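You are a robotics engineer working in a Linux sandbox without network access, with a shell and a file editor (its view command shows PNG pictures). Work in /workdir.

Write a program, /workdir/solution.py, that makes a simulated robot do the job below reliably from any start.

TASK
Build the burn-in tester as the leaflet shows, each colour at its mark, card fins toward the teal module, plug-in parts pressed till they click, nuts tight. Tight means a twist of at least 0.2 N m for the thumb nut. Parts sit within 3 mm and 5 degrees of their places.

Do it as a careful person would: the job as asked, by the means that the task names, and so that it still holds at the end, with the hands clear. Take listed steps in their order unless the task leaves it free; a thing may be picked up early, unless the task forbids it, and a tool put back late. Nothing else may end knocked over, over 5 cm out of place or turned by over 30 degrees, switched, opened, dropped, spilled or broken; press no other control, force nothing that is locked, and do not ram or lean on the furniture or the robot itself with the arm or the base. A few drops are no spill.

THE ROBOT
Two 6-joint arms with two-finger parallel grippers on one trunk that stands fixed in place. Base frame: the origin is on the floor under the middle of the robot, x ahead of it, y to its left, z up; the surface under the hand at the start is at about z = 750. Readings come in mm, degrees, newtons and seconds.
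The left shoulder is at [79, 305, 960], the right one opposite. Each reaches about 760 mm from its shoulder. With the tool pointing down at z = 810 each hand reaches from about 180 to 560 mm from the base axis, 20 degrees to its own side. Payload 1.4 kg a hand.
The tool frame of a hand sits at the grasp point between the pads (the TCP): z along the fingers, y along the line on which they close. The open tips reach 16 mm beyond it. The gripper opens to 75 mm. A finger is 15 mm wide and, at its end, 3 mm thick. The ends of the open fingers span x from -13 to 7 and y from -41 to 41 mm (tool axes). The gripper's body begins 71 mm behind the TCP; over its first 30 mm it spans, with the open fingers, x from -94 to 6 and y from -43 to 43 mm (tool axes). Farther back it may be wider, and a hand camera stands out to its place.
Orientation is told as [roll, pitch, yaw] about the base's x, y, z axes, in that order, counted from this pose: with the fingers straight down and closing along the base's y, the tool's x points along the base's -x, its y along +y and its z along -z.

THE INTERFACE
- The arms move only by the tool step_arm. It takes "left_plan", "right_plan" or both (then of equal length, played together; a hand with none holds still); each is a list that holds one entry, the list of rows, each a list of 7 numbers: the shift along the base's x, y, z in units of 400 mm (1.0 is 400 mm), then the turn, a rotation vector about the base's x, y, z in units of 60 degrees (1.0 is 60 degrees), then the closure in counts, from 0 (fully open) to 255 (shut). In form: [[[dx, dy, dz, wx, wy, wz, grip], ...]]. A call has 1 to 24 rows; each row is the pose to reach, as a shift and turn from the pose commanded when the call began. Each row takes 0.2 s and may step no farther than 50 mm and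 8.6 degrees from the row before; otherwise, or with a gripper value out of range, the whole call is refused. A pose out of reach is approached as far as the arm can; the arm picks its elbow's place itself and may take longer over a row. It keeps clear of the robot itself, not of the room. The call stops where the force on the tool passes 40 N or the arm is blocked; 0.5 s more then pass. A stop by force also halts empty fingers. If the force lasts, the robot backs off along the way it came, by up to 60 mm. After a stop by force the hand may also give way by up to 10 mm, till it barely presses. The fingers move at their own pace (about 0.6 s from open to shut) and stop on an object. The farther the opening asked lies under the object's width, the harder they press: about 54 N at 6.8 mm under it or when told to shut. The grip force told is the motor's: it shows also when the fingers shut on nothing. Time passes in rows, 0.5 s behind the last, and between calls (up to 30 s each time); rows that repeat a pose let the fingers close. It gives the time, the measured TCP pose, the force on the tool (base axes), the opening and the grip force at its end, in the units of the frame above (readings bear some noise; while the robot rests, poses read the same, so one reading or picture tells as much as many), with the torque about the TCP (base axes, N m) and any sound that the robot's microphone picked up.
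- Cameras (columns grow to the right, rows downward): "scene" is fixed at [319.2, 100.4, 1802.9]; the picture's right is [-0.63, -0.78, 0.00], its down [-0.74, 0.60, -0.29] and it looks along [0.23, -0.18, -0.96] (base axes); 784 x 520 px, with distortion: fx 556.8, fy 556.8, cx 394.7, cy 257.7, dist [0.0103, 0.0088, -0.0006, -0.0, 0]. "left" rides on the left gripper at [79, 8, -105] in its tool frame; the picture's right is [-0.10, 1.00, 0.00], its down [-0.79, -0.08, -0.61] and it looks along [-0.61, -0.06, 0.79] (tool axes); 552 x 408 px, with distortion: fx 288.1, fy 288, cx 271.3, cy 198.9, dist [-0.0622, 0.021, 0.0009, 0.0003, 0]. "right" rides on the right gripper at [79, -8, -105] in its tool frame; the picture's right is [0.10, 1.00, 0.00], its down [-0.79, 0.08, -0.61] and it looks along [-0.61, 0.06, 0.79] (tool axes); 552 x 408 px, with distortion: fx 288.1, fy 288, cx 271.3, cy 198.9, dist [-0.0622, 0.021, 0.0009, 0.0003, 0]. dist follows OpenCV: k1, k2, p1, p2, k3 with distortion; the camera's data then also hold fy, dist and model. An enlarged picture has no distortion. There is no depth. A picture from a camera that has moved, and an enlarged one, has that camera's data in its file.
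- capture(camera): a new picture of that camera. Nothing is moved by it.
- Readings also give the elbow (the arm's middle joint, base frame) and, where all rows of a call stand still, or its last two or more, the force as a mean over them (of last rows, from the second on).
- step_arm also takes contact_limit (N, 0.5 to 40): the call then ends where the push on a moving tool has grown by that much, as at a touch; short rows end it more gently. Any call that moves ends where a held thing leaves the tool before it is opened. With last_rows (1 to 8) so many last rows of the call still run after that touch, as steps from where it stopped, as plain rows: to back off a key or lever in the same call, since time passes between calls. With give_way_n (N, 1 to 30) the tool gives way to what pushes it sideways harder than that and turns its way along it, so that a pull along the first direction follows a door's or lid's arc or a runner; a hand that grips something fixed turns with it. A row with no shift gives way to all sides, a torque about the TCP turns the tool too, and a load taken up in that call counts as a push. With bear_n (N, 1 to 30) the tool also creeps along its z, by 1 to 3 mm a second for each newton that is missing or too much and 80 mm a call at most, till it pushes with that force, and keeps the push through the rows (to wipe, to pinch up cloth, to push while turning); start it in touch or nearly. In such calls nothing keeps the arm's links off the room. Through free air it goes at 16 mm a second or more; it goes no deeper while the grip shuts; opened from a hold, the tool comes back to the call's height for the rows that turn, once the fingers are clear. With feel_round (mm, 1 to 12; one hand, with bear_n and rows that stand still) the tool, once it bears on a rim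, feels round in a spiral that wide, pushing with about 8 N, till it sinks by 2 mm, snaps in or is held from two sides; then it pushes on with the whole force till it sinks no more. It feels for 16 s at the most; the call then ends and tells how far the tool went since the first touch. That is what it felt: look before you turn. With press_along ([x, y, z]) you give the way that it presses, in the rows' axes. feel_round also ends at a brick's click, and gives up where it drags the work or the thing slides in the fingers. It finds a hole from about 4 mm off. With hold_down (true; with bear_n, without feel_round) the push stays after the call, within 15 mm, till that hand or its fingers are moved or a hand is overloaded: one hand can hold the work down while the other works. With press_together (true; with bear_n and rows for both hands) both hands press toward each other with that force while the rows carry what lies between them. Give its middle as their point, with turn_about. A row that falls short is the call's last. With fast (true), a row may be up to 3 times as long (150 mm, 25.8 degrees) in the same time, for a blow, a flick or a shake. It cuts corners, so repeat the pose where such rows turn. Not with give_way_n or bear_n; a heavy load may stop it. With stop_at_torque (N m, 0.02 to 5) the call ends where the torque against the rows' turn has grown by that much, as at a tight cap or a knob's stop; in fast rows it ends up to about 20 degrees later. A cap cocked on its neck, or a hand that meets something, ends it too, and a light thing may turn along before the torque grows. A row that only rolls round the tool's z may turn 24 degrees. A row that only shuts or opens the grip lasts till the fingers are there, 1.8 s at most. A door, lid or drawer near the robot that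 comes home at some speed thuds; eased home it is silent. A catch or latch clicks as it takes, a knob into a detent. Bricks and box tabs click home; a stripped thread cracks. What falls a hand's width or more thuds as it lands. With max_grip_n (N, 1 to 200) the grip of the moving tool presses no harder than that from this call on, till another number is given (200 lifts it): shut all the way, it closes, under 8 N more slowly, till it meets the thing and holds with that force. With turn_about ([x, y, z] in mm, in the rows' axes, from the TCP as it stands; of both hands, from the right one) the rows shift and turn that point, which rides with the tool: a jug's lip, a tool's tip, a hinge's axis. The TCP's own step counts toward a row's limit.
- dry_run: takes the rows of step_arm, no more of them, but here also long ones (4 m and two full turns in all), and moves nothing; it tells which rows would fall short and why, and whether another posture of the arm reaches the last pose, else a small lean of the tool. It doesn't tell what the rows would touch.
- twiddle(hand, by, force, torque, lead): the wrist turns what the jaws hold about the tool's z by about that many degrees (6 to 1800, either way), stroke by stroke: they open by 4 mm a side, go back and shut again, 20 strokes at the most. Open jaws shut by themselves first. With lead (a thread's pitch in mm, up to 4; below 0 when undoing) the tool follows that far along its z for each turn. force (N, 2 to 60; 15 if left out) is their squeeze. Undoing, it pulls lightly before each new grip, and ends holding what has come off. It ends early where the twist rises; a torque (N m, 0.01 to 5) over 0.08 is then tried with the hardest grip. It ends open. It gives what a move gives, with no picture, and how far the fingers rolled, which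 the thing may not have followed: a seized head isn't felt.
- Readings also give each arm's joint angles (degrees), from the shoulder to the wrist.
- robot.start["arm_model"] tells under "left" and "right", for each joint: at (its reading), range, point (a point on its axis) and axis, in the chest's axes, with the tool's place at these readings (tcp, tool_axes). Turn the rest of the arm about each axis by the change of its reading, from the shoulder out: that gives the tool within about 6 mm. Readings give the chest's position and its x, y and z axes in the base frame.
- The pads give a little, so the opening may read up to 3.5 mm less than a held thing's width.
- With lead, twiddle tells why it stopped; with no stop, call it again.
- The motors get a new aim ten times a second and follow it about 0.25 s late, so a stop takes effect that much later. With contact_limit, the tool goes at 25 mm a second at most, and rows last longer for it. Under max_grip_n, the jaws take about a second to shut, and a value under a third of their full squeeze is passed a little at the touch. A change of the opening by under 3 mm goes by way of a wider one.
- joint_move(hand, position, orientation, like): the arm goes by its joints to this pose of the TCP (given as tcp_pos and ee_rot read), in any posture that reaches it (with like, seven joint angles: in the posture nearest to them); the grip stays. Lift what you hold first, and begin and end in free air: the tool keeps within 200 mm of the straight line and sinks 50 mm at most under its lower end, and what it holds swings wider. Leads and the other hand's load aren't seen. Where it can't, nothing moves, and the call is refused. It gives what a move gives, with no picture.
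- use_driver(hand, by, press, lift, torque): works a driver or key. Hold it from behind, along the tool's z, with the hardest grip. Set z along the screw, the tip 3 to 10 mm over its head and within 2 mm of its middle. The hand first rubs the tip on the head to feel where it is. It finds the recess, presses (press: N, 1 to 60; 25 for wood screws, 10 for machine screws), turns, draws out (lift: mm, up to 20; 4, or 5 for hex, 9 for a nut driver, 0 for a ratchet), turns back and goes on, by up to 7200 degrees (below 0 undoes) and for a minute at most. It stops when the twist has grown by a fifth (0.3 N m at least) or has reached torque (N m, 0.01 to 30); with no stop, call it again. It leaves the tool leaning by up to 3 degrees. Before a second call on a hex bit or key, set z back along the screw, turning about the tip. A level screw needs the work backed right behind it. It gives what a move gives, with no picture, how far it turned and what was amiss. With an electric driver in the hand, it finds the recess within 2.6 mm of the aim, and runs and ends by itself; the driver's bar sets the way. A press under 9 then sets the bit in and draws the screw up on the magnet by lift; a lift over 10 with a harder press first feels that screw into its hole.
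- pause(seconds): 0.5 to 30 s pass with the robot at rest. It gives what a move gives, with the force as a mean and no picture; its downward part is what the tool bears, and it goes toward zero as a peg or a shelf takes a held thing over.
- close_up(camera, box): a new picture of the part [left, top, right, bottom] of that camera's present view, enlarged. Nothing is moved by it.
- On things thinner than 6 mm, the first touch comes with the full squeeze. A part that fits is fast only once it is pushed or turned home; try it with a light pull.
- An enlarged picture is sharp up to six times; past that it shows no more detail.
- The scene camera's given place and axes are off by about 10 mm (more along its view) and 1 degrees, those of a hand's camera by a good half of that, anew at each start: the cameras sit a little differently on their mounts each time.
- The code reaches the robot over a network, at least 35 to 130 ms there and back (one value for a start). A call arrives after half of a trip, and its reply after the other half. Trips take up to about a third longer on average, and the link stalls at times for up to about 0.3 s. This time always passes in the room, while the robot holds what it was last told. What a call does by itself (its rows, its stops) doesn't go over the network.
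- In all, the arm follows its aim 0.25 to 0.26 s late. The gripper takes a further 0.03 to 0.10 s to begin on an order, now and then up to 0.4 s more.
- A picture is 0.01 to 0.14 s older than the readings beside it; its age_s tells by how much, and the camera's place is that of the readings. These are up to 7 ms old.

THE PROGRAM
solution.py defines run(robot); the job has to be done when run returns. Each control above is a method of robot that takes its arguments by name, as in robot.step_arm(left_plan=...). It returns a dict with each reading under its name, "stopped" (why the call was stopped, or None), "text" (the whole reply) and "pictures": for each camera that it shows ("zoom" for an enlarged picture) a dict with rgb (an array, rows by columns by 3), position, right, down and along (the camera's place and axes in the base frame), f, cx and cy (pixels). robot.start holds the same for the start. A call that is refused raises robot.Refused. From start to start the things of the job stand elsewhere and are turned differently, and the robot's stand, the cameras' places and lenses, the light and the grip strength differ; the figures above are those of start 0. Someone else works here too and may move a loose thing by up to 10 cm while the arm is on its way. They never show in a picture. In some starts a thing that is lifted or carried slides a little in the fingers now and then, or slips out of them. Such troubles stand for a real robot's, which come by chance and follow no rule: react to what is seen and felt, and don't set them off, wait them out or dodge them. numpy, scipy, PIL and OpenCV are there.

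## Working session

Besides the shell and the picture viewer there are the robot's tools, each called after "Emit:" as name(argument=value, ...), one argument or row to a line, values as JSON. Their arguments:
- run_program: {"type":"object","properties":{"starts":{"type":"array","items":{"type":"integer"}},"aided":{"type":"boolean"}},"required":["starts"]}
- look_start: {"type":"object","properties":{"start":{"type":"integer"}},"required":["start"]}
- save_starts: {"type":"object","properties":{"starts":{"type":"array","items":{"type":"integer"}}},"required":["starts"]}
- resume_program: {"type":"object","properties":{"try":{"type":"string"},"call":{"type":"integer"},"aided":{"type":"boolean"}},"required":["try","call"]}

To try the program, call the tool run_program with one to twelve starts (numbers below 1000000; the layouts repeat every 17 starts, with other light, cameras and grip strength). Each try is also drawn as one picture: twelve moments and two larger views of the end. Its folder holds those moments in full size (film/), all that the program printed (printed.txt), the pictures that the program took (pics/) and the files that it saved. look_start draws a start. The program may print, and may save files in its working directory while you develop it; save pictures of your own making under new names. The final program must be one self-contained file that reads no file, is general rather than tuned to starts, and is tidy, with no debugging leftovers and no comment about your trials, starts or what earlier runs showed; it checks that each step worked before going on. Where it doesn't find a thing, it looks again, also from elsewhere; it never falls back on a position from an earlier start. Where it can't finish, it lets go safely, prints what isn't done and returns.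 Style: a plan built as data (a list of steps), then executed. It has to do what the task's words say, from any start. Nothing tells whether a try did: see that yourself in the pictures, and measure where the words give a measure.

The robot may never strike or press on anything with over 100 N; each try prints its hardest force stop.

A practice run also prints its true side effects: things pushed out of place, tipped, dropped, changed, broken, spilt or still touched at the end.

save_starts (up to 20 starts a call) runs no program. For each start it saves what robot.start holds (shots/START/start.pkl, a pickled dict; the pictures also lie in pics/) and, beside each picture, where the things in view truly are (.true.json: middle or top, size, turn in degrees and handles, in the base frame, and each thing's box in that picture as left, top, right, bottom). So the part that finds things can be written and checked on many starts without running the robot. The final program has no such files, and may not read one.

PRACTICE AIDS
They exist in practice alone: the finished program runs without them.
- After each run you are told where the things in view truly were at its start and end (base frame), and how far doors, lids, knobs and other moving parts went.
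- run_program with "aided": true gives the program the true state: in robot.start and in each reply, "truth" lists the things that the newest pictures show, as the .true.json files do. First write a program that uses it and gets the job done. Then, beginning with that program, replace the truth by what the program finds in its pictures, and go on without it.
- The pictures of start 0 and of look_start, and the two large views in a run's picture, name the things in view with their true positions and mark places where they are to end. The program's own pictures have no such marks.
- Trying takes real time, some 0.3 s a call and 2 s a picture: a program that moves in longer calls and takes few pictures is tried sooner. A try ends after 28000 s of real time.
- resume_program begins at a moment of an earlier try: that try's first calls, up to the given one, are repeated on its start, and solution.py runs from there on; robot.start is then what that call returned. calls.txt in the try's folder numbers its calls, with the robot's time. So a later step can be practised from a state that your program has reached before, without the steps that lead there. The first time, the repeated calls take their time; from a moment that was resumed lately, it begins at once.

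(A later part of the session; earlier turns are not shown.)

Emit:
run_program(
  starts=[1019,1020,1021,1022,1023,1024,1025,1026,1027,1028,1029,1030],
  aided=true,
)

```text
start 1019: the program ran to its end; ended at 1154 s after 733 calls; force stops 0; side effects: none; picture: runs/044_start1019/film.png
truly, at the start (base frame, mm): retaining bar middle [672.0, -398.0, 766.0], turned -91.0 degrees; fan cartridge middle [634.0, 212.0, 784.0], turned -73.0 degrees; fan cartridge middle [662.0, 120.0, 784.0], turned -73.0 degrees; plug-in relay middle [625.0, -386.0, 767.0], turned -97.0 degrees; plug-in relay middle [570.0, -466.0, 767.0], turned -100.0 degrees; power module middle [561.0, -354.0, 763.0], turned -99.0 degrees; network module middle [568.0, -265.0, 763.0], turned -90.0 degrees; red computer card middle [516.0, 184.0, 786.0], turned -86.0 degrees; yellow computer card middle [520.0, 120.0, 786.0], turned -86.0 degrees; green computer card middle [511.0, 248.0, 786.0], turned -86.0 degrees; white computer card middle [518.0, 152.0, 786.0], turned -86.0 degrees; orange computer card middle [514.0, 216.0, 786.0], turned -86.0 degrees; purple blade fuse middle [474.0, -318.0, 764.0], turned -97.0 degrees; orange blade fuse middle [479.0, -282.0, 764.0], turned -97.0 degrees; orange blade fuse middle [470.0, -354.0, 764.0], turned -97.0 degrees; purple blade fuse middle [461.0, -425.0, 764.0], turned -97.0 degrees
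truly, at the end (base frame, mm): retaining bar middle [409.0, -73.0, 834.0], turned -96.0 degrees; fan cartridge middle [464.0, -114.0, 793.0], turned -96.0 degrees; fan cartridge middle [471.0, -42.0, 793.0], turned -96.0 degrees; plug-in relay middle [464.0, 29.0, 780.0], turned -95.0 degrees; plug-in relay middle [445.0, -182.0, 780.0], turned -96.0 degrees; power module middle [361.0, 38.0, 776.0], turned -95.0 degrees; network module middle [342.0, -173.0, 776.0], turned -95.0 degrees; red computer card middle [413.0, -21.0, 797.0], turned -95.0 degrees; yellow computer card middle [411.0, -47.0, 797.0], turned -95.0 degrees; green computer card middle [408.0, -73.0, 797.0], turned -95.0 degrees; white computer card middle [406.0, -98.0, 797.0], turned -95.0 degrees; orange computer card middle [404.0, -124.0, 797.0], turned -95.0 degrees; purple blade fuse middle [336.0, -92.0, 774.0], turned -95.0 degrees; orange blade fuse middle [334.0, -118.0, 774.0], turned -95.0 degrees; orange blade fuse middle [339.0, -66.0, 774.0], turned -95.0 degrees; purple blade fuse middle [344.0, -15.0, 774.0], turned -94.0 degrees
fit bar 1 of 1: the bar slipped out of the fingers
done
[('bar', 7.0)]

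start 1020: the program ran to its end; ended at 1377 s after 961 calls; force stops 1, the hardest at 40 N; side effects: none; picture: runs/044_start1020/film.png
truly, at the start (base frame, mm): retaining bar middle [696.0, -336.0, 766.0], turned -83.0 degrees; fan cartridge middle [590.0, 283.0, 784.0], turned -56.0 degrees; fan cartridge middle [643.0, 203.0, 784.0], turned -56.0 degrees; plug-in relay middle [554.0, -280.0, 767.0], turned -127.0 degrees; plug-in relay middle [562.0, -387.0, 767.0], turned -125.0 degrees; power module middle [614.0, -304.0, 763.0], turned -98.0 degrees; network module middle [619.0, -240.0, 763.0], turned -76.0 degrees; red computer card middle [474.0, 170.0, 786.0], turned -90.0 degrees; yellow computer card middle [473.0, 106.0, 786.0], turned -90.0 degrees; green computer card middle [474.0, 234.0, 786.0], turned -90.0 degrees; white computer card middle [473.0, 138.0, 786.0], turned -90.0 degrees; orange computer card middle [474.0, 202.0, 786.0], turned -90.0 degrees; purple blade fuse middle [479.0, -288.0, 764.0], turned -109.0 degrees; orange blade fuse middle [491.0, -254.0, 764.0], turned -109.0 degrees; orange blade fuse middle [467.0, -322.0, 764.0], turned -109.0 degrees; purple blade fuse middle [444.0, -391.0, 764.0], turned -109.0 degrees
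truly, at the end (base frame, mm): retaining bar middle [404.0, -81.0, 834.0], turned -86.0 degrees; fan cartridge middle [465.0, -112.0, 793.0], turned -87.0 degrees; fan cartridge middle [460.0, -40.0, 793.0], turned -85.0 degrees; plug-in relay middle [442.0, 29.0, 780.0], turned -86.0 degrees; plug-in relay middle [457.0, -182.0, 780.0], turned -86.0 degrees; power module middle [339.0, 22.0, 776.0], turned -86.0 degrees; network module middle [354.0, -190.0, 776.0], turned -86.0 degrees; red computer card middle [400.0, -28.0, 797.0], turned -86.0 degrees; yellow computer card middle [402.0, -54.0, 797.0], turned -85.0 degrees; green computer card middle [404.0, -80.0, 797.0], turned -86.0 degrees; white computer card middle [406.0, -106.0, 797.0], turned -86.0 degrees; orange computer card middle [407.0, -132.0, 797.0], turned -86.0 degrees; purple blade fuse middle [336.0, -110.0, 774.0], turned -86.0 degrees; orange blade fuse middle [338.0, -137.0, 774.0], turned -86.0 degrees; orange blade fuse middle [334.0, -85.0, 774.0], turned -86.0 degrees; purple blade fuse middle [330.0, -33.0, 774.0], turned -85.0 degrees
done
[]

start 1021: the program ran to its end; ended at 1294 s after 904 calls; force stops 0; side effects: none; picture: runs/044_start1021/film.png
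truly, at the start (base frame, mm): retaining bar middle [644.0, -331.0, 766.0], turned -100.0 degrees; fan cartridge middle [572.0, 279.0, 784.0], turned -86.0 degrees; fan cartridge middle [579.0, 183.0, 784.0], turned -86.0 degrees; plug-in relay middle [466.0, -262.0, 767.0], turned -115.0 degrees; plug-in relay middle [597.0, -463.0, 767.0], turned -89.0 degrees; power module middle [573.0, -285.0, 763.0], turned -95.0 degrees; network module middle [567.0, -225.0, 763.0], turned -88.0 degrees; red computer card middle [435.0, 204.0, 786.0], turned -94.0 degrees; yellow computer card middle [430.0, 140.0, 786.0], turned -94.0 degrees; green computer card middle [439.0, 268.0, 786.0], turned -94.0 degrees; white computer card middle [432.0, 172.0, 786.0], turned -94.0 degrees; orange computer card middle [437.0, 236.0, 786.0], turned -94.0 degrees; purple blade fuse middle [395.0, -208.0, 764.0], turned -104.0 degrees; orange blade fuse middle [404.0, -173.0, 764.0], turned -104.0 degrees; orange blade fuse middle [386.0, -243.0, 764.0], turned -104.0 degrees; purple blade fuse middle [369.0, -313.0, 764.0], turned -104.0 degrees
truly, at the end (base frame, mm): retaining bar middle [423.0, -25.0, 834.0], turned -90.0 degrees; fan cartridge middle [483.0, -60.0, 793.0], turned -89.0 degrees; fan cartridge middle [482.0, 12.0, 793.0], turned -89.0 degrees; plug-in relay middle [470.0, -130.0, 780.0], turned -90.0 degrees; plug-in relay middle [468.0, 82.0, 780.0], turned -89.0 degrees; power module middle [365.0, 81.0, 776.0], turned -89.0 degrees; network module middle [367.0, -131.0, 776.0], turned -90.0 degrees; red computer card middle [423.0, 28.0, 797.0], turned -89.0 degrees; yellow computer card middle [423.0, 1.0, 797.0], turned -89.0 degrees; green computer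 card middle [423.0, -24.0, 797.0], turned -89.0 degrees; white computer card middle [423.0, -50.0, 797.0], turned -89.0 degrees; orange computer card middle [424.0, -76.0, 797.0], turned -89.0 degrees; purple blade fuse middle [353.0, -51.0, 774.0], turned -89.0 degrees; orange blade fuse middle [353.0, 1.0, 774.0], turned -90.0 degrees; orange blade fuse middle [354.0, -77.0, 774.0], turned -89.0 degrees; purple blade fuse middle [353.0, 27.0, 774.0], turned -89.0 degrees
fit relay 2 of 2: the relay is not where it was
done
[('bar', 3.8)]

start 1022: the program crashed; ended at 1998 s after 1337 calls; force stops 3, the hardest at 60 N; side effects: br nut1 is still touched; picture: runs/044_start1022/film.png
truly, at the start (base frame, mm): retaining bar middle [645.0, -339.0, 766.0], turned -100.0 degrees; fan cartridge middle [625.0, 235.0, 784.0], turned -57.0 degrees; fan cartridge middle [677.0, 154.0, 784.0], turned -57.0 degrees; plug-in relay middle [520.0, -374.0, 767.0], turned -67.0 degrees; plug-in relay middle [498.0, -297.0, 767.0], turned -82.0 degrees; power module middle [561.0, -308.0, 763.0], turned -87.0 degrees; network module middle [577.0, -222.0, 763.0], turned -90.0 degrees; red computer card middle [411.0, 201.0, 786.0], turned -95.0 degrees; yellow computer card middle [405.0, 138.0, 786.0], turned -95.0 degrees; green computer card middle [417.0, 265.0, 786.0], turned -95.0 degrees; white computer card middle [408.0, 169.0, 786.0], turned -95.0 degrees; orange computer card middle [414.0, 233.0, 786.0], turned -95.0 degrees; purple blade fuse middle [421.0, -207.0, 764.0], turned -89.0 degrees; orange blade fuse middle [421.0, -171.0, 764.0], turned -89.0 degrees; orange blade fuse middle [422.0, -243.0, 764.0], turned -89.0 degrees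; purple blade fuse middle [422.0, -315.0, 764.0], turned -89.0 degrees
truly, at the end (base frame, mm): retaining bar middle [400.0, -24.0, 834.0], turned -90.0 degrees; fan cartridge middle [460.0, -59.0, 793.0], turned -89.0 degrees; fan cartridge middle [459.0, 13.0, 793.0], turned -89.0 degrees; plug-in relay middle [445.0, 82.0, 780.0], turned -90.0 degrees; plug-in relay middle [448.0, -129.0, 780.0], turned -89.0 degrees; power module middle [341.0, 81.0, 776.0], turned -90.0 degrees; network module middle [345.0, -131.0, 776.0], turned -89.0 degrees; red computer card middle [400.0, 27.0, 797.0], turned -89.0 degrees; yellow computer card middle [400.0, 2.0, 797.0], turned -89.0 degrees; green computer card middle [400.0, -25.0, 797.0], turned -89.0 degrees; white computer card middle [401.0, -51.0, 797.0], turned -89.0 degrees; orange computer card middle [401.0, -76.0, 797.0], turned -89.0 degrees; purple blade fuse middle [331.0, -51.0, 774.0], turned -89.0 degrees; orange blade fuse middle [330.0, 0.0, 774.0], turned -89.0 degrees; orange blade fuse middle [331.0, -77.0, 774.0], turned -89.0 degrees; purple blade fuse middle [330.0, 26.0, 774.0], turned -89.0 degrees
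fit relay 2 of 2: the relay is not where it was
fit nut 2 of 2: the nut slipped out of the fingers
fit nut 2 of 2: the fingers missed the nut
fit nut 2 of 2: the nut does not go in
fit nut 2 of 2: the nut does not go in
TIME CAP 21 fit nut 2 of 2
Traceback (most recent call last):
  File "solution.py", line 15, in run
    c.robot.capture(camera='scene')
    ~~~~~~~~~~~~~~~^^^^^^^^^^^^^^^^
  File "/workdir/dev/h.py", line 11, in call
    if _time.time()-_T0>CAP[0]: raise TimeoutError
                                ^^^^^^^^^^^^^^^^^^
TimeoutError

start 1023: the program ran to its end; ended at 1206 s after 776 calls; force stops 0; side effects: none; picture: runs/044_start1023/film.png
truly, at the start (base frame, mm): retaining bar middle [652.0, -340.0, 766.0], turned -87.0 degrees; fan cartridge middle [693.0, 201.0, 784.0], turned -95.0 degrees; fan cartridge middle [684.0, 106.0, 784.0], turned -95.0 degrees; plug-in relay middle [545.0, -410.0, 767.0], turned -63.0 degrees; plug-in relay middle [695.0, -491.0, 767.0], turned -97.0 degrees; power module middle [581.0, -343.0, 763.0], turned -82.0 degrees; network module middle [575.0, -286.0, 763.0], turned -102.0 degrees; red computer card middle [539.0, 189.0, 786.0], turned -97.0 degrees; yellow computer card middle [531.0, 126.0, 786.0], turned -97.0 degrees; green computer card middle [546.0, 253.0, 786.0], turned -97.0 degrees; white computer card middle [535.0, 157.0, 786.0], turned -97.0 degrees; orange computer card middle [543.0, 221.0, 786.0], turned -97.0 degrees; purple blade fuse middle [455.0, -319.0, 764.0], turned -91.0 degrees; orange blade fuse middle [456.0, -283.0, 764.0], turned -91.0 degrees; orange blade fuse middle [455.0, -355.0, 764.0], turned -91.0 degrees; purple blade fuse middle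 [454.0, -427.0, 764.0], turned -91.0 degrees
truly, at the end (base frame, mm): retaining bar middle [416.0, -70.0, 834.0], turned -92.0 degrees; fan cartridge middle [474.0, -106.0, 793.0], turned -92.0 degrees; fan cartridge middle [476.0, -34.0, 793.0], turned -91.0 degrees; plug-in relay middle [459.0, -176.0, 780.0], turned -92.0 degrees; plug-in relay middle [465.0, 36.0, 780.0], turned -91.0 degrees; power module middle [362.0, 39.0, 776.0], turned -91.0 degrees; network module middle [356.0, -173.0, 776.0], turned -92.0 degrees; red computer card middle [418.0, -17.0, 797.0], turned -91.0 degrees; yellow computer card middle [417.0, -43.0, 797.0], turned -91.0 degrees; green computer card middle [416.0, -69.0, 797.0], turned -91.0 degrees; white computer card middle [415.0, -95.0, 797.0], turned -92.0 degrees; orange computer card middle [415.0, -121.0, 797.0], turned -91.0 degrees; purple blade fuse middle [346.0, -93.0, 774.0], turned -91.0 degrees; orange blade fuse middle [345.0, -119.0, 774.0], turned -91.0 degrees; orange blade fuse middle [346.0, -67.0, 774.0], turned -92.0 degrees; purple blade fuse middle [348.0, -15.0, 774.0], turned -92.0 degrees
done
[]

start 1024: the program ran to its end; ended at 1219 s after 826 calls; force stops 0; side effects: none; picture: runs/044_start1024/film.png
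truly, at the start (base frame, mm): retaining bar middle [660.0, -298.0, 766.0], turned -94.0 degrees; fan cartridge middle [625.0, 302.0, 784.0], turned -89.0 degrees; fan cartridge middle [625.0, 206.0, 784.0], turned -89.0 degrees; plug-in relay middle [563.0, -361.0, 767.0], turned -119.0 degrees; plug-in relay middle [546.0, -426.0, 767.0], turned -118.0 degrees; power module middle [558.0, -288.0, 763.0], turned -83.0 degrees; network module middle [557.0, -223.0, 763.0], turned -86.0 degrees; red computer card middle [484.0, 206.0, 786.0], turned -82.0 degrees; yellow computer card middle [493.0, 142.0, 786.0], turned -82.0 degrees; green computer card middle [475.0, 269.0, 786.0], turned -82.0 degrees; white computer card middle [488.0, 174.0, 786.0], turned -82.0 degrees; orange computer card middle [479.0, 237.0, 786.0], turned -82.0 degrees; purple blade fuse middle [392.0, -205.0, 764.0], turned -102.0 degrees; orange blade fuse middle [399.0, -170.0, 764.0], turned -102.0 degrees; orange blade fuse middle [384.0, -240.0, 764.0], turned -102.0 degrees; purple blade fuse middle [370.0, -311.0, 764.0], turned -102.0 degrees
truly, at the end (base frame, mm): retaining bar middle [407.0, -30.0, 834.0], turned -83.0 degrees; fan cartridge middle [470.0, -58.0, 793.0], turned -83.0 degrees; fan cartridge middle [461.0, 14.0, 793.0], turned -83.0 degrees; plug-in relay middle [465.0, -129.0, 780.0], turned -83.0 degrees; plug-in relay middle [439.0, 81.0, 780.0], turned -83.0 degrees; power module middle [337.0, 69.0, 776.0], turned -83.0 degrees; network module middle [363.0, -142.0, 776.0], turned -83.0 degrees; red computer card middle [400.0, 22.0, 797.0], turned -82.0 degrees; yellow computer card middle [403.0, -4.0, 797.0], turned -83.0 degrees; green computer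 card middle [407.0, -30.0, 797.0], turned -83.0 degrees; white computer card middle [410.0, -55.0, 797.0], turned -83.0 degrees; orange computer card middle [413.0, -81.0, 797.0], turned -83.0 degrees; purple blade fuse middle [340.0, -64.0, 774.0], turned -83.0 degrees; orange blade fuse middle [334.0, -13.0, 774.0], turned -83.0 degrees; orange blade fuse middle [344.0, -90.0, 774.0], turned -83.0 degrees; purple blade fuse middle [331.0, 13.0, 774.0], turned -83.0 degrees
done
[]

start 1025: the program ran to its end; ended at 1183 s after 770 calls; force stops 0; side effects: none; picture: runs/044_start1025/film.png
truly, at the start (base frame, mm): retaining bar middle [644.0, -344.0, 766.0], turned -93.0 degrees; fan cartridge middle [566.0, 256.0, 784.0], turned -60.0 degrees; fan cartridge middle [613.0, 172.0, 784.0], turned -60.0 degrees; plug-in relay middle [563.0, -358.0, 767.0], turned -92.0 degrees; plug-in relay middle [553.0, -451.0, 767.0], turned -50.0 degrees; power module middle [568.0, -285.0, 763.0], turned -89.0 degrees; network module middle [557.0, -220.0, 763.0], turned -94.0 degrees; red computer card middle [407.0, 193.0, 786.0], turned -124.0 degrees; yellow computer card middle [372.0, 140.0, 786.0], turned -124.0 degrees; green computer card middle [443.0, 247.0, 786.0], turned -124.0 degrees; white computer card middle [390.0, 167.0, 786.0], turned -124.0 degrees; orange computer card middle [425.0, 220.0, 786.0], turned -124.0 degrees; purple blade fuse middle [368.0, -256.0, 764.0], turned -65.0 degrees; orange blade fuse middle [353.0, -223.0, 764.0], turned -65.0 degrees; orange blade fuse middle [383.0, -288.0, 764.0], turned -65.0 degrees; purple blade fuse middle [413.0, -354.0, 764.0], turned -65.0 degrees
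truly, at the end (base frame, mm): retaining bar middle [406.0, -47.0, 834.0], turned -90.0 degrees; fan cartridge middle [465.0, -82.0, 793.0], turned -90.0 degrees; fan cartridge middle [464.0, -10.0, 793.0], turned -89.0 degrees; plug-in relay middle [452.0, -152.0, 780.0], turned -90.0 degrees; plug-in relay middle [451.0, 60.0, 780.0], turned -90.0 degrees; power module middle [347.0, 59.0, 776.0], turned -89.0 degrees; network module middle [349.0, -153.0, 776.0], turned -90.0 degrees; red computer card middle [405.0, 5.0, 797.0], turned -89.0 degrees; yellow computer card middle [405.0, -21.0, 797.0], turned -90.0 degrees; green computer card middle [405.0, -47.0, 797.0], turned -89.0 degrees; white computer card middle [406.0, -73.0, 797.0], turned -89.0 degrees; orange computer card middle [406.0, -99.0, 797.0], turned -89.0 degrees; purple blade fuse middle [336.0, -74.0, 774.0], turned -90.0 degrees; orange blade fuse middle [336.0, -100.0, 774.0], turned -90.0 degrees; orange blade fuse middle [336.0, -48.0, 774.0], turned -90.0 degrees; purple blade fuse middle [335.0, 5.0, 774.0], turned -90.0 degrees
done
[('bar', 9.8)]

start 1026: the program ran to its end; ended at 1235 s after 813 calls; force stops 0; side effects: none; picture: runs/044_start1026/film.png
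truly, at the start (base frame, mm): retaining bar middle [662.0, -338.0, 766.0], turned -88.0 degrees; fan cartridge middle [676.0, 266.0, 784.0], turned -74.0 degrees; fan cartridge middle [703.0, 174.0, 784.0], turned -74.0 degrees; plug-in relay middle [510.0, -390.0, 767.0], turned -94.0 degrees; plug-in relay middle [514.0, -438.0, 767.0], turned -117.0 degrees; power module middle [563.0, -308.0, 763.0], turned -86.0 degrees; network module middle [563.0, -233.0, 763.0], turned -90.0 degrees; red computer card middle [459.0, 218.0, 786.0], turned -113.0 degrees; yellow computer card middle [434.0, 159.0, 786.0], turned -113.0 degrees; green computer card middle [484.0, 277.0, 786.0], turned -113.0 degrees; white computer card middle [446.0, 188.0, 786.0], turned -113.0 degrees; orange computer card middle [471.0, 247.0, 786.0], turned -113.0 degrees; purple blade fuse middle [374.0, -262.0, 764.0], turned -66.0 degrees; orange blade fuse middle [359.0, -229.0, 764.0], turned -66.0 degrees; orange blade fuse middle [388.0, -295.0, 764.0], turned -66.0 degrees; purple blade fuse middle [418.0, -361.0, 764.0], turned -66.0 degrees
truly, at the end (base frame, mm): retaining bar middle [423.0, -39.0, 834.0], turned -89.0 degrees; fan cartridge middle [483.0, -73.0, 793.0], turned -88.0 degrees; fan cartridge middle [481.0, -1.0, 793.0], turned -88.0 degrees; plug-in relay middle [472.0, -143.0, 780.0], turned -89.0 degrees; plug-in relay middle [466.0, 69.0, 780.0], turned -89.0 degrees; power module middle [363.0, 66.0, 776.0], turned -88.0 degrees; network module middle [369.0, -146.0, 776.0], turned -88.0 degrees; red computer card middle [422.0, 14.0, 797.0], turned -88.0 degrees; yellow computer card middle [422.0, -12.0, 797.0], turned -88.0 degrees; green computer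 card middle [423.0, -39.0, 797.0], turned -88.0 degrees; white computer card middle [424.0, -65.0, 797.0], turned -88.0 degrees; orange computer card middle [425.0, -91.0, 797.0], turned -88.0 degrees; purple blade fuse middle [354.0, -66.0, 774.0], turned -88.0 degrees; orange blade fuse middle [355.0, -93.0, 774.0], turned -88.0 degrees; orange blade fuse middle [353.0, -41.0, 774.0], turned -88.0 degrees; purple blade fuse middle [352.0, 11.0, 774.0], turned -87.0 degrees
done
[]

start 1027: the program ran to its end; ended at 1128 s after 761 calls; force stops 0; side effects: none; picture: runs/044_start1027/film.png
truly, at the start (base frame, mm): retaining bar middle [649.0, -316.0, 766.0], turned -104.0 degrees; fan cartridge middle [620.0, 235.0, 784.0], turned -81.0 degrees; fan cartridge middle [636.0, 140.0, 784.0], turned -81.0 degrees; plug-in relay middle [493.0, -287.0, 767.0], turned -83.0 degrees; plug-in relay middle [464.0, -445.0, 767.0], turned -80.0 degrees; power module middle [562.0, -303.0, 763.0], turned -97.0 degrees; network module middle [560.0, -222.0, 763.0], turned -87.0 degrees; red computer card middle [431.0, 206.0, 786.0], turned -95.0 degrees; yellow computer card middle [425.0, 143.0, 786.0], turned -95.0 degrees; green computer card middle [437.0, 270.0, 786.0], turned -95.0 degrees; white computer card middle [428.0, 174.0, 786.0], turned -95.0 degrees; orange computer card middle [434.0, 238.0, 786.0], turned -95.0 degrees; purple blade fuse middle [389.0, -241.0, 764.0], turned -111.0 degrees; orange blade fuse middle [402.0, -208.0, 764.0], turned -111.0 degrees; orange blade fuse middle [376.0, -275.0, 764.0], turned -111.0 degrees; purple blade fuse middle [351.0, -342.0, 764.0], turned -111.0 degrees
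truly, at the end (base frame, mm): retaining bar middle [410.0, -32.0, 834.0], turned -89.0 degrees; fan cartridge middle [468.0, -67.0, 793.0], turned -89.0 degrees; fan cartridge middle [468.0, 5.0, 793.0], turned -89.0 degrees; plug-in relay middle [456.0, -137.0, 780.0], turned -89.0 degrees; plug-in relay middle [454.0, 75.0, 780.0], turned -89.0 degrees; power module middle [351.0, 74.0, 776.0], turned -89.0 degrees; network module middle [353.0, -139.0, 776.0], turned -90.0 degrees; red computer card middle [408.0, 20.0, 797.0], turned -89.0 degrees; yellow computer card middle [409.0, -6.0, 797.0], turned -89.0 degrees; green computer card middle [409.0, -32.0, 797.0], turned -89.0 degrees; white computer card middle [409.0, -58.0, 797.0], turned -89.0 degrees; orange computer card middle [410.0, -84.0, 797.0], turned -89.0 degrees; purple blade fuse middle [339.0, -58.0, 774.0], turned -89.0 degrees; orange blade fuse middle [339.0, -32.0, 774.0], turned -89.0 degrees; orange blade fuse middle [340.0, -84.0, 774.0], turned -89.0 degrees; purple blade fuse middle [339.0, 20.0, 773.0], turned -89.0 degrees
fit nut 2 of 2: the nut slipped out of the fingers
fit nut 1 of 2: the nut slipped out of the fingers
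fit nut 1 of 2: no hand can bring a nut to its seat
fit nut 1 of 2: no hand can bring a nut to its seat
fit nut 1 of 2: no hand can bring a nut to its seat
fit nut 1 of 2: no hand can bring a nut to its seat
fit nut 1 of 2: no hand can bring a nut to its seat
fit nut 1 of 2: no hand can bring a nut to its seat
NOT DONE 23 fit nut 1 of 2
[('bar', 3.7)]

start 1028: the program ran to its end; ended at 1246 s after 806 calls; force stops 0; side effects: none; picture: runs/044_start1028/film.png
truly, at the start (base frame, mm): retaining bar middle [636.0, -363.0, 766.0], turned -88.0 degrees; fan cartridge middle [645.0, 189.0, 784.0], turned -105.0 degrees; fan cartridge middle [620.0, 96.0, 784.0], turned -105.0 degrees; plug-in relay middle [563.0, -421.0, 767.0], turned -98.0 degrees; plug-in relay middle [574.0, -499.0, 767.0], turned -116.0 degrees; power module middle [570.0, -336.0, 763.0], turned -86.0 degrees; network module middle [561.0, -277.0, 763.0], turned -98.0 degrees; red computer card middle [500.0, 182.0, 786.0], turned -68.0 degrees; yellow computer card middle [524.0, 123.0, 786.0], turned -68.0 degrees; green computer card middle [475.0, 241.0, 786.0], turned -68.0 degrees; white computer card middle [512.0, 153.0, 786.0], turned -68.0 degrees; orange computer card middle [488.0, 212.0, 786.0], turned -68.0 degrees; purple blade fuse middle [483.0, -317.0, 764.0], turned -84.0 degrees; orange blade fuse middle [479.0, -281.0, 764.0], turned -84.0 degrees; orange blade fuse middle [487.0, -352.0, 764.0], turned -84.0 degrees; purple blade fuse middle [495.0, -424.0, 764.0], turned -84.0 degrees
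truly, at the end (base frame, mm): retaining bar middle [413.0, -77.0, 834.0], turned -93.0 degrees; fan cartridge middle [471.0, -115.0, 793.0], turned -93.0 degrees; fan cartridge middle [474.0, -43.0, 793.0], turned -92.0 degrees; plug-in relay middle [455.0, -184.0, 780.0], turned -93.0 degrees; plug-in relay middle [464.0, 28.0, 780.0], turned -93.0 degrees; power module middle [361.0, 32.0, 776.0], turned -92.0 degrees; network module middle [351.0, -179.0, 776.0], turned -93.0 degrees; red computer card middle [416.0, -25.0, 797.0], turned -92.0 degrees; yellow computer card middle [415.0, -50.0, 797.0], turned -93.0 degrees; green computer card middle [413.0, -76.0, 797.0], turned -92.0 degrees; white computer card middle [412.0, -102.0, 797.0], turned -92.0 degrees; orange computer card middle [411.0, -128.0, 797.0], turned -92.0 degrees; purple blade fuse middle [342.0, -99.0, 774.0], turned -93.0 degrees; orange blade fuse middle [341.0, -125.0, 774.0], turned -93.0 degrees; orange blade fuse middle [343.0, -73.0, 774.0], turned -93.0 degrees; purple blade fuse middle [346.0, -21.0, 774.0], turned -93.0 degrees
fit nut 2 of 2: the nut has moved
done
[]

start 1029: the program ran to its end; ended at 1323 s after 893 calls; force stops 0; side effects: none; picture: runs/044_start1029/film.png
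truly, at the start (base frame, mm): retaining bar middle [659.0, -384.0, 766.0], turned -98.0 degrees; fan cartridge middle [677.0, 210.0, 784.0], turned -103.0 degrees; fan cartridge middle [656.0, 117.0, 784.0], turned -103.0 degrees; plug-in relay middle [599.0, -412.0, 767.0], turned -99.0 degrees; plug-in relay middle [543.0, -434.0, 767.0], turned -85.0 degrees; power module middle [558.0, -333.0, 763.0], turned -107.0 degrees; network module middle [558.0, -268.0, 763.0], turned -85.0 degrees; red computer card middle [528.0, 185.0, 786.0], turned -105.0 degrees; yellow computer card middle [511.0, 123.0, 786.0], turned -105.0 degrees; green computer card middle [544.0, 247.0, 786.0], turned -105.0 degrees; white computer card middle [519.0, 154.0, 786.0], turned -105.0 degrees; orange computer card middle [536.0, 216.0, 786.0], turned -105.0 degrees; purple blade fuse middle [448.0, -318.0, 764.0], turned -70.0 degrees; orange blade fuse middle [436.0, -284.0, 764.0], turned -70.0 degrees; orange blade fuse middle [460.0, -352.0, 764.0], turned -70.0 degrees; purple blade fuse middle [485.0, -420.0, 764.0], turned -70.0 degrees
truly, at the end (base frame, mm): retaining bar middle [410.0, -69.0, 834.0], turned -92.0 degrees; fan cartridge middle [469.0, -106.0, 793.0], turned -92.0 degrees; fan cartridge middle [471.0, -35.0, 793.0], turned -92.0 degrees; plug-in relay middle [460.0, 36.0, 780.0], turned -92.0 degrees; plug-in relay middle [453.0, -176.0, 780.0], turned -92.0 degrees; power module middle [358.0, 39.0, 776.0], turned -92.0 degrees; network module middle [350.0, -172.0, 776.0], turned -92.0 degrees; red computer card middle [413.0, -17.0, 797.0], turned -92.0 degrees; yellow computer card middle [412.0, -43.0, 797.0], turned -92.0 degrees; green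 computer card middle [411.0, -69.0, 797.0], turned -92.0 degrees; white computer card middle [410.0, -95.0, 797.0], turned -92.0 degrees; orange computer card middle [409.0, -121.0, 797.0], turned -91.0 degrees; purple blade fuse middle [340.0, -92.0, 774.0], turned -92.0 degrees; orange blade fuse middle [339.0, -118.0, 774.0], turned -91.0 degrees; orange blade fuse middle [341.0, -66.0, 774.0], turned -92.0 degrees; purple blade fuse middle [343.0, -14.0, 774.0], turned -92.0 degrees
fit relay 1 of 2: the relay does not go in
done
[]

start 1030: the program ran to its end; ended at 1437 s after 892 calls; force stops 0; side effects: none; picture: runs/044_start1030/film.png
truly, at the start (base frame, mm): retaining bar middle [651.0, -361.0, 766.0], turned -92.0 degrees; fan cartridge middle [705.0, 82.0, 784.0], turned -89.0 degrees; fan cartridge middle [706.0, -14.0, 784.0], turned -89.0 degrees; plug-in relay middle [538.0, -417.0, 767.0], turned -73.0 degrees; plug-in relay middle [579.0, -473.0, 767.0], turned -117.0 degrees; power module middle [573.0, -348.0, 763.0], turned -94.0 degrees; network module middle [582.0, -270.0, 763.0], turned -90.0 degrees; red computer card middle [503.0, 147.0, 786.0], turned -89.0 degrees; yellow computer card middle [505.0, 83.0, 786.0], turned -89.0 degrees; green computer card middle [502.0, 211.0, 786.0], turned -89.0 degrees; white computer card middle [504.0, 115.0, 786.0], turned -89.0 degrees; orange computer card middle [503.0, 179.0, 786.0], turned -89.0 degrees; purple blade fuse middle [451.0, -346.0, 764.0], turned -106.0 degrees; orange blade fuse middle [461.0, -312.0, 764.0], turned -106.0 degrees; orange blade fuse middle [441.0, -381.0, 764.0], turned -106.0 degrees; purple blade fuse middle [420.0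, -450.0, 764.0], turned -106.0 degrees
truly, at the end (base frame, mm): retaining bar middle [398.0, -99.0, 834.0], turned -93.0 degrees; fan cartridge middle [455.0, -137.0, 793.0], turned -92.0 degrees; fan cartridge middle [459.0, -65.0, 793.0], turned -93.0 degrees; plug-in relay middle [440.0, -207.0, 780.0], turned -93.0 degrees; plug-in relay middle [448.0, 5.0, 780.0], turned -93.0 degrees; power module middle [345.0, 9.0, 776.0], turned -93.0 degrees; network module middle [336.0, -202.0, 776.0], turned -92.0 degrees; red computer card middle [400.0, -47.0, 797.0], turned -92.0 degrees; yellow computer card middle [399.0, -73.0, 797.0], turned -92.0 degrees; green computer card middle [398.0, -99.0, 797.0], turned -92.0 degrees; white computer card middle [397.0, -125.0, 797.0], turned -92.0 degrees; orange computer card middle [396.0, -151.0, 797.0], turned -92.0 degrees; purple blade fuse middle [327.0, -122.0, 774.0], turned -92.0 degrees; orange blade fuse middle [326.0, -148.0, 774.0], turned -92.0 degrees; orange blade fuse middle [328.0, -96.0, 774.0], turned -92.0 degrees; purple blade fuse middle [330.0, -44.0, 774.0], turned -92.0 degrees
tighten nut 2 of 2: the fingers missed the nut
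fit nut 1 of 2: the nut slipped out of the fingers
done
[]
```

```bash
cd /workdir; for s in 1019 1020 1021 1022 1023 1024 1025 1026 1027 1028 1029 1030; do echo "== $s"; grep -E "INJECT| level|TROUBLE" -A0 runs/044_start$s/log.txt | cut -c1-130 | grep -v " level" | tr '\n' ';'; echo; grep -c " level" runs/044_start$s/log.txt; grep END runs/044_start$s/log.txt | grep -o "'name': '[^']*'\|'tilt': [0-9]*" | tr '\n' ' ' | sed "s/'name': /\n/g" | grep tilt | tr '\n' ';'; echo; done
```

```text
== 1019
1323 TROUBLE fit bar 1 of 1 the bar slipped out of the fingers;
0
'retaining bar' 'tilt': 0 ;'fan cartridge' 'tilt': 0 ;'fan cartridge' 'tilt': 0 ;'plug-in relay' 'tilt': 1 ;'plug-in relay' 'tilt': 1 ;'power module' 'tilt': 0 ;'network module' 'tilt': 0 ;'red computer card' 'tilt': 1 ;'yellow computer card' 'tilt': 1 ;'green computer card' 'tilt': 0 ;'white computer card' 'tilt': 1 ;'orange computer card' 'tilt': 0 ;'purple blade fuse' 'tilt': 0 ;'orange blade fuse' 'tilt': 0 ;'orange blade fuse' 'tilt': 0 ;'purple blade fuse' 'tilt': 0 ;
== 1020
 323 INJECT module [6.0 0.0 0.0];--;--; 710 INJECT relay [0.0 8.0 0.0];--;--;1308 INJECT fuse [8.0 0.0 0.0];--;
6
'retaining bar' 'tilt': 0 ;'fan cartridge' 'tilt': 0 ;'fan cartridge' 'tilt': 0 ;'plug-in relay' 'tilt': 1 ;'plug-in relay' 'tilt': 0 ;'power module' 'tilt': 0 ;'network module' 'tilt': 0 ;'red computer card' 'tilt': 0 ;'yellow computer card' 'tilt': 0 ;'green computer card' 'tilt': 1 ;'white computer card' 'tilt': 0 ;'orange computer card' 'tilt': 0 ;'purple blade fuse' 'tilt': 0 ;'orange blade fuse' 'tilt': 0 ;'orange blade fuse' 'tilt': 0 ;'purple blade fuse' 'tilt': 0 ;
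== 1021
 401 TROUBLE fit relay 2 of 2 the relay is not where it was;--; 528 INJECT relay [-0.0 -8.0 -0.0];--;--;1402 INJECT fuse [-8.0 -0.0 -0.0];--;
4
'retaining bar' 'tilt': 0 ;'fan cartridge' 'tilt': 0 ;'fan cartridge' 'tilt': 0 ;'plug-in relay' 'tilt': 1 ;'plug-in relay' 'tilt': 0 ;'power module' 'tilt': 0 ;'network module' 'tilt': 0 ;'red computer card' 'tilt': 1 ;'yellow computer card' 'tilt': 0 ;'green computer card' 'tilt': 0 ;'white computer card' 'tilt': 1 ;'orange computer card' 'tilt': 0 ;'purple blade fuse' 'tilt': 0 ;'orange blade fuse' 'tilt': 0 ;'orange blade fuse' 'tilt': 0 ;'purple blade fuse' 'tilt': 0 ;
== 1022
 243 INJECT module [0.0 4.0 0.0];--;--; 437 TROUBLE fit relay 2 of 2 the relay is not where it was;--; 496 INJECT relay [6.0 0.0 0.0];--;--;1483 INJECT fuse [9.0 0.0 0.0];--;--;1698 TROUBLE fit nut 2 of 2 the nut slipped out of the fingers;--;1785 TROUBLE fit nut 2 of 2 the fingers missed the nut;--;2637 TROUBLE fit nut 2 of 2 the nut does not go in;--;3281 TROUBLE fit nut 2 of 2 the nut does not go in;
6

== 1023

0
'retaining bar' 'tilt': 0 ;'fan cartridge' 'tilt': 0 ;'fan cartridge' 'tilt': 0 ;'plug-in relay' 'tilt': 1 ;'plug-in relay' 'tilt': 0 ;'power module' 'tilt': 0 ;'network module' 'tilt': 0 ;'red computer card' 'tilt': 0 ;'yellow computer card' 'tilt': 0 ;'green computer card' 'tilt': 1 ;'white computer card' 'tilt': 0 ;'orange computer card' 'tilt': 0 ;'purple blade fuse' 'tilt': 0 ;'orange blade fuse' 'tilt': 0 ;'orange blade fuse' 'tilt': 0 ;'purple blade fuse' 'tilt': 0 ;
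== 1024
 317 INJECT module [6.0 0.0 0.0];--;--; 567 INJECT relay [0.0 8.0 0.0];--;--;1124 INJECT fuse [8.0 0.0 0.0];--;
6
'retaining bar' 'tilt': 0 ;'fan cartridge' 'tilt': 0 ;'fan cartridge' 'tilt': 0 ;'plug-in relay' 'tilt': 1 ;'plug-in relay' 'tilt': 0 ;'power module' 'tilt': 0 ;'network module' 'tilt': 1 ;'red computer card' 'tilt': 0 ;'yellow computer card' 'tilt': 0 ;'green computer card' 'tilt': 0 ;'white computer card' 'tilt': 0 ;'orange computer card' 'tilt': 0 ;'purple blade fuse' 'tilt': 0 ;'orange blade fuse' 'tilt': 0 ;'orange blade fuse' 'tilt': 0 ;'purple blade fuse' 'tilt': 0 ;
== 1025
 443 INJECT relay [-0.0 -8.0 -0.0];--;--;1071 INJECT fuse [-8.0 -0.0 -0.0];--;
4
'retaining bar' 'tilt': 0 ;'fan cartridge' 'tilt': 0 ;'fan cartridge' 'tilt': 1 ;'plug-in relay' 'tilt': 1 ;'plug-in relay' 'tilt': 0 ;'power module' 'tilt': 0 ;'network module' 'tilt': 1 ;'red computer card' 'tilt': 1 ;'yellow computer card' 'tilt': 0 ;'green computer card' 'tilt': 0 ;'white computer card' 'tilt': 1 ;'orange computer card' 'tilt': 0 ;'purple blade fuse' 'tilt': 0 ;'orange blade fuse' 'tilt': 0 ;'orange blade fuse' 'tilt': 0 ;'purple blade fuse' 'tilt': 0 ;
== 1026
 218 INJECT module [0.0 4.0 0.0];--;--; 463 INJECT relay [6.0 0.0 0.0];--;--;--;1374 INJECT fuse [9.0 0.0 0.0];--;--;
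12
'retaining bar' 'tilt': 0 ;'fan cartridge' 'tilt': 0 ;'fan cartridge' 'tilt': 0 ;'plug-in relay' 'tilt': 0 ;'plug-in relay' 'tilt': 1 ;'power module' 'tilt': 0 ;'network module' 'tilt': 0 ;'red computer card' 'tilt': 1 ;'yellow computer card' 'tilt': 0 ;'green computer card' 'tilt': 0 ;'white computer card' 'tilt': 0 ;'orange computer card' 'tilt': 0 ;'purple blade fuse' 'tilt': 0 ;'orange blade fuse' 'tilt': 0 ;'orange blade fuse' 'tilt': 0 ;'purple blade fuse' 'tilt': 0 ;
== 1027
1335 TROUBLE fit nut 2 of 2 the nut slipped out of the fingers;--;1958 TROUBLE fit nut 1 of 2 the nut slipped out of the fingers;--;2027 TROUBLE fit nut 1 of 2 no hand can bring a nut to its seat;--;2056 TROUBLE fit nut 1 of 2 no hand can bring a nut to its seat;--;2084 TROUBLE fit nut 1 of 2 no hand can bring a nut to its seat;--;2117 TROUBLE fit nut 1 of 2 no hand can bring a nut to its seat;--;2149 TROUBLE fit nut 1 of 2 no hand can bring a nut to its seat;--;2182 TROUBLE fit nut 1 of 2 no hand can bring a nut to its seat;
0
'retaining bar' 'tilt': 0 ;'fan cartridge' 'tilt': 0 ;'fan cartridge' 'tilt': 0 ;'plug-in relay' 'tilt': 0 ;'plug-in relay' 'tilt': 1 ;'power module' 'tilt': 0 ;'network module' 'tilt': 2 ;'red computer card' 'tilt': 0 ;'yellow computer card' 'tilt': 0 ;'green computer card' 'tilt': 0 ;'white computer card' 'tilt': 0 ;'orange computer card' 'tilt': 1 ;'purple blade fuse' 'tilt': 0 ;'orange blade fuse' 'tilt': 0 ;'orange blade fuse' 'tilt': 0 ;'purple blade fuse' 'tilt': 0 ;
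== 1028
 290 INJECT module [6.0 0.0 0.0];--;--; 446 INJECT relay [0.0 8.0 0.0];--;--;1104 INJECT fuse [8.0 0.0 0.0];--;--;1560 TROUBLE fit nut 2 of 2 the nut has moved;
6
'retaining bar' 'tilt': 0 ;'fan cartridge' 'tilt': 0 ;'fan cartridge' 'tilt': 0 ;'plug-in relay' 'tilt': 0 ;'plug-in relay' 'tilt': 1 ;'power module' 'tilt': 0 ;'network module' 'tilt': 0 ;'red computer card' 'tilt': 0 ;'yellow computer card' 'tilt': 1 ;'green computer card' 'tilt': 1 ;'white computer card' 'tilt': 1 ;'orange computer card' 'tilt': 0 ;'purple blade fuse' 'tilt': 0 ;'orange blade fuse' 'tilt': 0 ;'orange blade fuse' 'tilt': 0 ;'purple blade fuse' 'tilt': 0 ;
== 1029
 418 INJECT relay [-0.0 -8.0 -0.0];--; 752 TROUBLE fit relay 1 of 2 the relay does not go in;--;1466 INJECT fuse [-8.0 -0.0 -0.0];--;
2
'retaining bar' 'tilt': 0 ;'fan cartridge' 'tilt': 0 ;'fan cartridge' 'tilt': 0 ;'plug-in relay' 'tilt': 1 ;'plug-in relay' 'tilt': 0 ;'power module' 'tilt': 0 ;'network module' 'tilt': 0 ;'red computer card' 'tilt': 0 ;'yellow computer card' 'tilt': 0 ;'green computer card' 'tilt': 0 ;'white computer card' 'tilt': 1 ;'orange computer card' 'tilt': 1 ;'purple blade fuse' 'tilt': 0 ;'orange blade fuse' 'tilt': 0 ;'orange blade fuse' 'tilt': 0 ;'purple blade fuse' 'tilt': 0 ;
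== 1030
 225 INJECT module [0.0 4.0 0.0];--;--; 504 INJECT relay [6.0 0.0 0.0];--;--;1363 INJECT fuse [9.0 0.0 0.0];--;--;1956 TROUBLE tighten nut 2 of 2 the fingers missed the nut;--;2087 TROUBLE fit nut 1 of 2 the nut slipped out of the fingers;
6
'retaining bar' 'tilt': 0 ;'fan cartridge' 'tilt': 0 ;'fan cartridge' 'tilt': 0 ;'plug-in relay' 'tilt': 0 ;'plug-in relay' 'tilt': 1 ;'power module' 'tilt': 0 ;'network module' 'tilt': 0 ;'red computer card' 'tilt': 0 ;'yellow computer card' 'tilt': 0 ;'green computer card' 'tilt': 0 ;'white computer card' 'tilt': 0 ;'orange computer card' 'tilt': 1 ;'purple blade fuse' 'tilt': 0 ;'orange blade fuse' 'tilt': 0 ;'orange blade fuse' 'tilt': 0 ;'purple blade fuse' 'tilt': 0 ;
```

```bash
cd /workdir; for s in 1020 1021 1022 1024 1025 1026 1028 1029 1030; do echo "== $s"; grep -B3 -A5 " level" runs/044_start$s/log.txt | grep -E "SEATED|RESULT| level" | sed -E "s/'name': '[^']*', 'centre': \[[^]]*\], //; s/'foot_top_z.*//" | cut -c1-120; done | head -90
```

```text
== 1020
 692  level [-0.3 0.7 0.6 0.5 0.2 0.0] [0.0 0.6 8.8] 
 693  level [-1.8 1.6 -1.8 0.7 0.7 0.2] [0.7 3.5 13.9] 
 699  SEATED grey module 0.99 [0.1 -0.1 0.1 0.3 0.5 0.1]
 699  RESULT [{'yaw': -85.0, 'tilt': 0, 
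 745  level [-5.1 -0.6 -0.8 -0.5 1.0 0.1] [-0.4 0.3 9.9] 
 747  level [-5.7 -0.9 -1.8 -0.6 0.9 0.1] [0.4 0.7 14.2] 
 753  SEATED relay 1.00 [0.4 0.0 0.7 0.3 -1.3 0.1]
 753  RESULT [{'yaw': -85.0, 'tilt': 1, 
1393  level [-2.2 -0.4 -0.0 0.0 0.5 -0.3] [-2.7 -0.5 8.5] 
1396  level [-3.3 -0.4 -0.9 0.1 0.9 -0.2] [-1.7 0.4 13.8] 
1406  SEATED orange fuse 0.73 [-0.2 -0.2 -0.3 -0.1 -1.3 -0.2]
1406  RESULT [{'yaw': -85.0, 'tilt': 1, 
== 1021
 809  level [0.1 1.1 -1.3 0.1 -0.1 0.6] [6.6 6.9 9.5] 
 810  level [0.1 0.8 -4.8 -0.1 -0.2 0.7] [-0.2 1.3 14.2] 
 817  SEATED relay 1.00 [0.4 0.0 0.8 0.0 -0.9 0.7]
 817  RESULT [{'yaw': -89.0, 'tilt': 0, 
1457  level [-1.2 -4.0 -1.2 -0.5 0.3 -0.1] [-0.2 0.9 9.0] 
1460  level [-1.9 -4.1 -2.3 -0.7 0.6 -0.1] [1.2 2.3 13.1] 
1468  SEATED orange fuse 0.94 [-0.6 0.1 0.5 2.7 1.0 -0.2]
1468  RESULT [{'yaw': -89.0, 'tilt': 0, 
== 1022
 313  level [-1.7 0.1 0.7 -0.7 0.1 0.1] [0.8 0.7 7.9] 
 315  level [-1.8 -0.9 -1.0 -0.8 0.3 0.0] [-0.2 -0.8 14.8] 
 322  SEATED teal module 0.99 [-0.1 0.0 -0.0 0.3 1.9 0.4]
 322  RESULT [{'yaw': -89.0, 'tilt': 0, 
 552  level [-0.7 1.9 -0.7 0.5 0.6 -0.4] [-5.8 -1.9 8.4] 
 554  level [-1.0 1.7 -1.4 0.4 0.4 -0.3] [-1.7 -0.1 14.8] 
 562  SEATED relay 0.99 [0.4 0.1 0.6 0.5 -0.5 0.4]
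 562  RESULT [{'yaw': -89.0, 'tilt': 0, 
1550  level [1.3 -1.2 0.1 -0.2 0.2 0.0] [-4.1 -2.9 8.4] 
1553  level [1.1 -0.5 -1.2 0.0 0.3 0.3] [0.9 1.6 14.2] 
1562  SEATED purple fuse 0.80 [-0.1 -0.0 -0.1 -0.3 -1.2 -0.4]
1562  RESULT [{'yaw': -89.0, 'tilt': 1, 
== 1024
 537  level [0.4 -0.8 0.0 0.1 0.3 0.2] [0.0 1.5 7.8] 
 539  level [-1.0 0.1 -2.8 0.1 0.7 0.5] [0.1 1.4 14.6] 
 546  SEATED grey module 1.00 [0.0 0.1 0.2 -0.2 1.7 0.2]
 546  RESULT [{'yaw': -83.0, 'tilt': 0, 
 623  level [-4.8 -2.5 -1.6 -0.3 1.2 -0.1] [2.6 1.8 9.4] 
 625  level [-5.3 -3.1 -2.6 -0.5 1.4 -0.0] [-2.6 -1.1 13.3] 
 632  SEATED relay 0.99 [0.4 0.0 0.7 0.4 -1.1 -0.2]
 632  RESULT [{'yaw': -83.0, 'tilt': 1, 
1223  level [-1.2 -0.1 -1.1 -0.5 0.2 0.3] [-3.3 -1.1 11.1] 
1226  level [-1.8 -0.5 -2.1 -0.7 0.2 0.5] [0.4 2.0 14.3] 
1235  SEATED orange fuse 0.83 [-0.7 -0.2 -0.3 -0.5 0.7 -0.0]
1235  RESULT [{'yaw': -83.0, 'tilt': 0, 
== 1025
 514  level [-3.5 0.6 0.7 -0.2 0.1 0.2] [1.8 1.8 10.0] 
 516  level [-0.8 0.7 -2.1 -0.4 -0.5 0.1] [3.2 2.2 15.0] 
 523  SEATED relay 1.00 [0.3 0.1 0.7 0.2 -0.4 0.2]
 523  RESULT [{'yaw': -90.0, 'tilt': 0, 
1127  level [-2.3 -1.3 -0.4 -0.1 0.8 -0.1] [-3.1 -3.0 8.8] 
1130  level [-2.4 -1.6 -1.2 0.0 1.0 -0.0] [-1.2 -0.6 14.2] 
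1139  SEATED orange fuse 0.74 [-0.4 -0.1 -0.1 -0.9 0.1 -1.0]
1139  RESULT [{'yaw': -90.0, 'tilt': 0, 
== 1026
 372  level [-2.0 -0.3 -1.0 0.3 0.3 -0.0] [-0.3 -0.6 7.0] 
 374  level [-4.3 -0.2 -3.0 0.4 0.8 0.2] [2.2 1.2 12.2] 
 381  SEATED teal module 1.00 [-0.1 -0.0 0.1 0.1 1.6 0.2]
 381  RESULT [{'yaw': -89.0, 'tilt': 0, 
 519  level [-3.2 1.4 -1.4 0.8 1.0 0.2] [3.9 2.5 7.9] 
 521  level [-3.5 1.6 -3.2 0.7 1.4 0.1] [1.4 -0.1 14.4] 
 529  SEATED relay 1.00 [0.5 0.0 0.9 0.1 -3.5 0.0]
 529  RESULT [{'yaw': -89.0, 'tilt': 3, 
 543  level [-0.1 0.4 -1.7 0.1 -0.2 -0.3] [-0.5 0.0 10.0] 
 545  level [-0.3 0.5 -3.5 0.0 -0.5 -0.3] [-1.6 -1.9 13.4] 
 547  level [-1.3 -0.1 -4.9 0.1 -0.1 -0.4] [0.9 -0.2 18.3] 
 554  SEATED relay 1.00 [0.3 -0.1 0.6 0.2 -0.5 -0.2]
 554  RESULT [{'yaw': -89.0, 'tilt': 0, 
1431  level [-4.5 -3.0 -1.8 -0.6 0.9 0.1] [-0.2 0.1 8.8] 
1435  level [-8.3 -2.6 -3.2 -0.8 1.5 0.3] [0.5 0.6 11.8] 
1445  SEATED purple fuse 1.00 [0.4 -0.3 0.9 0.3 -3.0 0.2]
1445  RESULT [{'yaw': -89.0, 'tilt': 2, 
1454  level [-3.6 -0.4 -1.8 0.1 0.7 0.1] [1.9 3.0 9.1] 
1458  level [-6.5 -1.4 -3.9 -0.2 1.2 0.1] [-1.4 -2.0 13.5] 
1462  level [-7.9 -1.1 -5.2 -0.6 1.9 0.2] [-1.1 -1.6 19.7] 
1470  SEATED purple fuse 1.00 [0.4 -0.4 0.8 -0.4 -2.9 1.2]
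1470  RESULT [{'yaw': -88.0, 'tilt': 1, 
== 1028
 419  level [-3.4 0.6 0.1 -0.3 0.7 0.1] [-0.2 -2.1 8.7] 
 421  level [-4.0 0.7 -2.1 -0.1 1.1 0.3] [0.8 0.7 14.2] 
 428  SEATED grey module 0.96 [-0.0 -0.0 0.3 0.0 1.6 0.3]
 428  RESULT [{'yaw': -92.0, 'tilt': 0, 
 501  level [-4.3 0.3 -1.3 0.1 0.8 0.4] [-0.9 0.0 8.7] 
 504  level [-5.0 0.2 -2.1 0.3 1.0 0.4] [-1.0 0.2 13.8] 
 513  SEATED relay 0.99 [0.3 -0.0 0.5 0.1 -0.3 0.2]
 513  RESULT [{'yaw': -93.0, 'tilt': 0, 
1169  level [-0.3 2.1 -0.1 0.7 0.4 0.1] [-1.0 0.0 6.7] 
```

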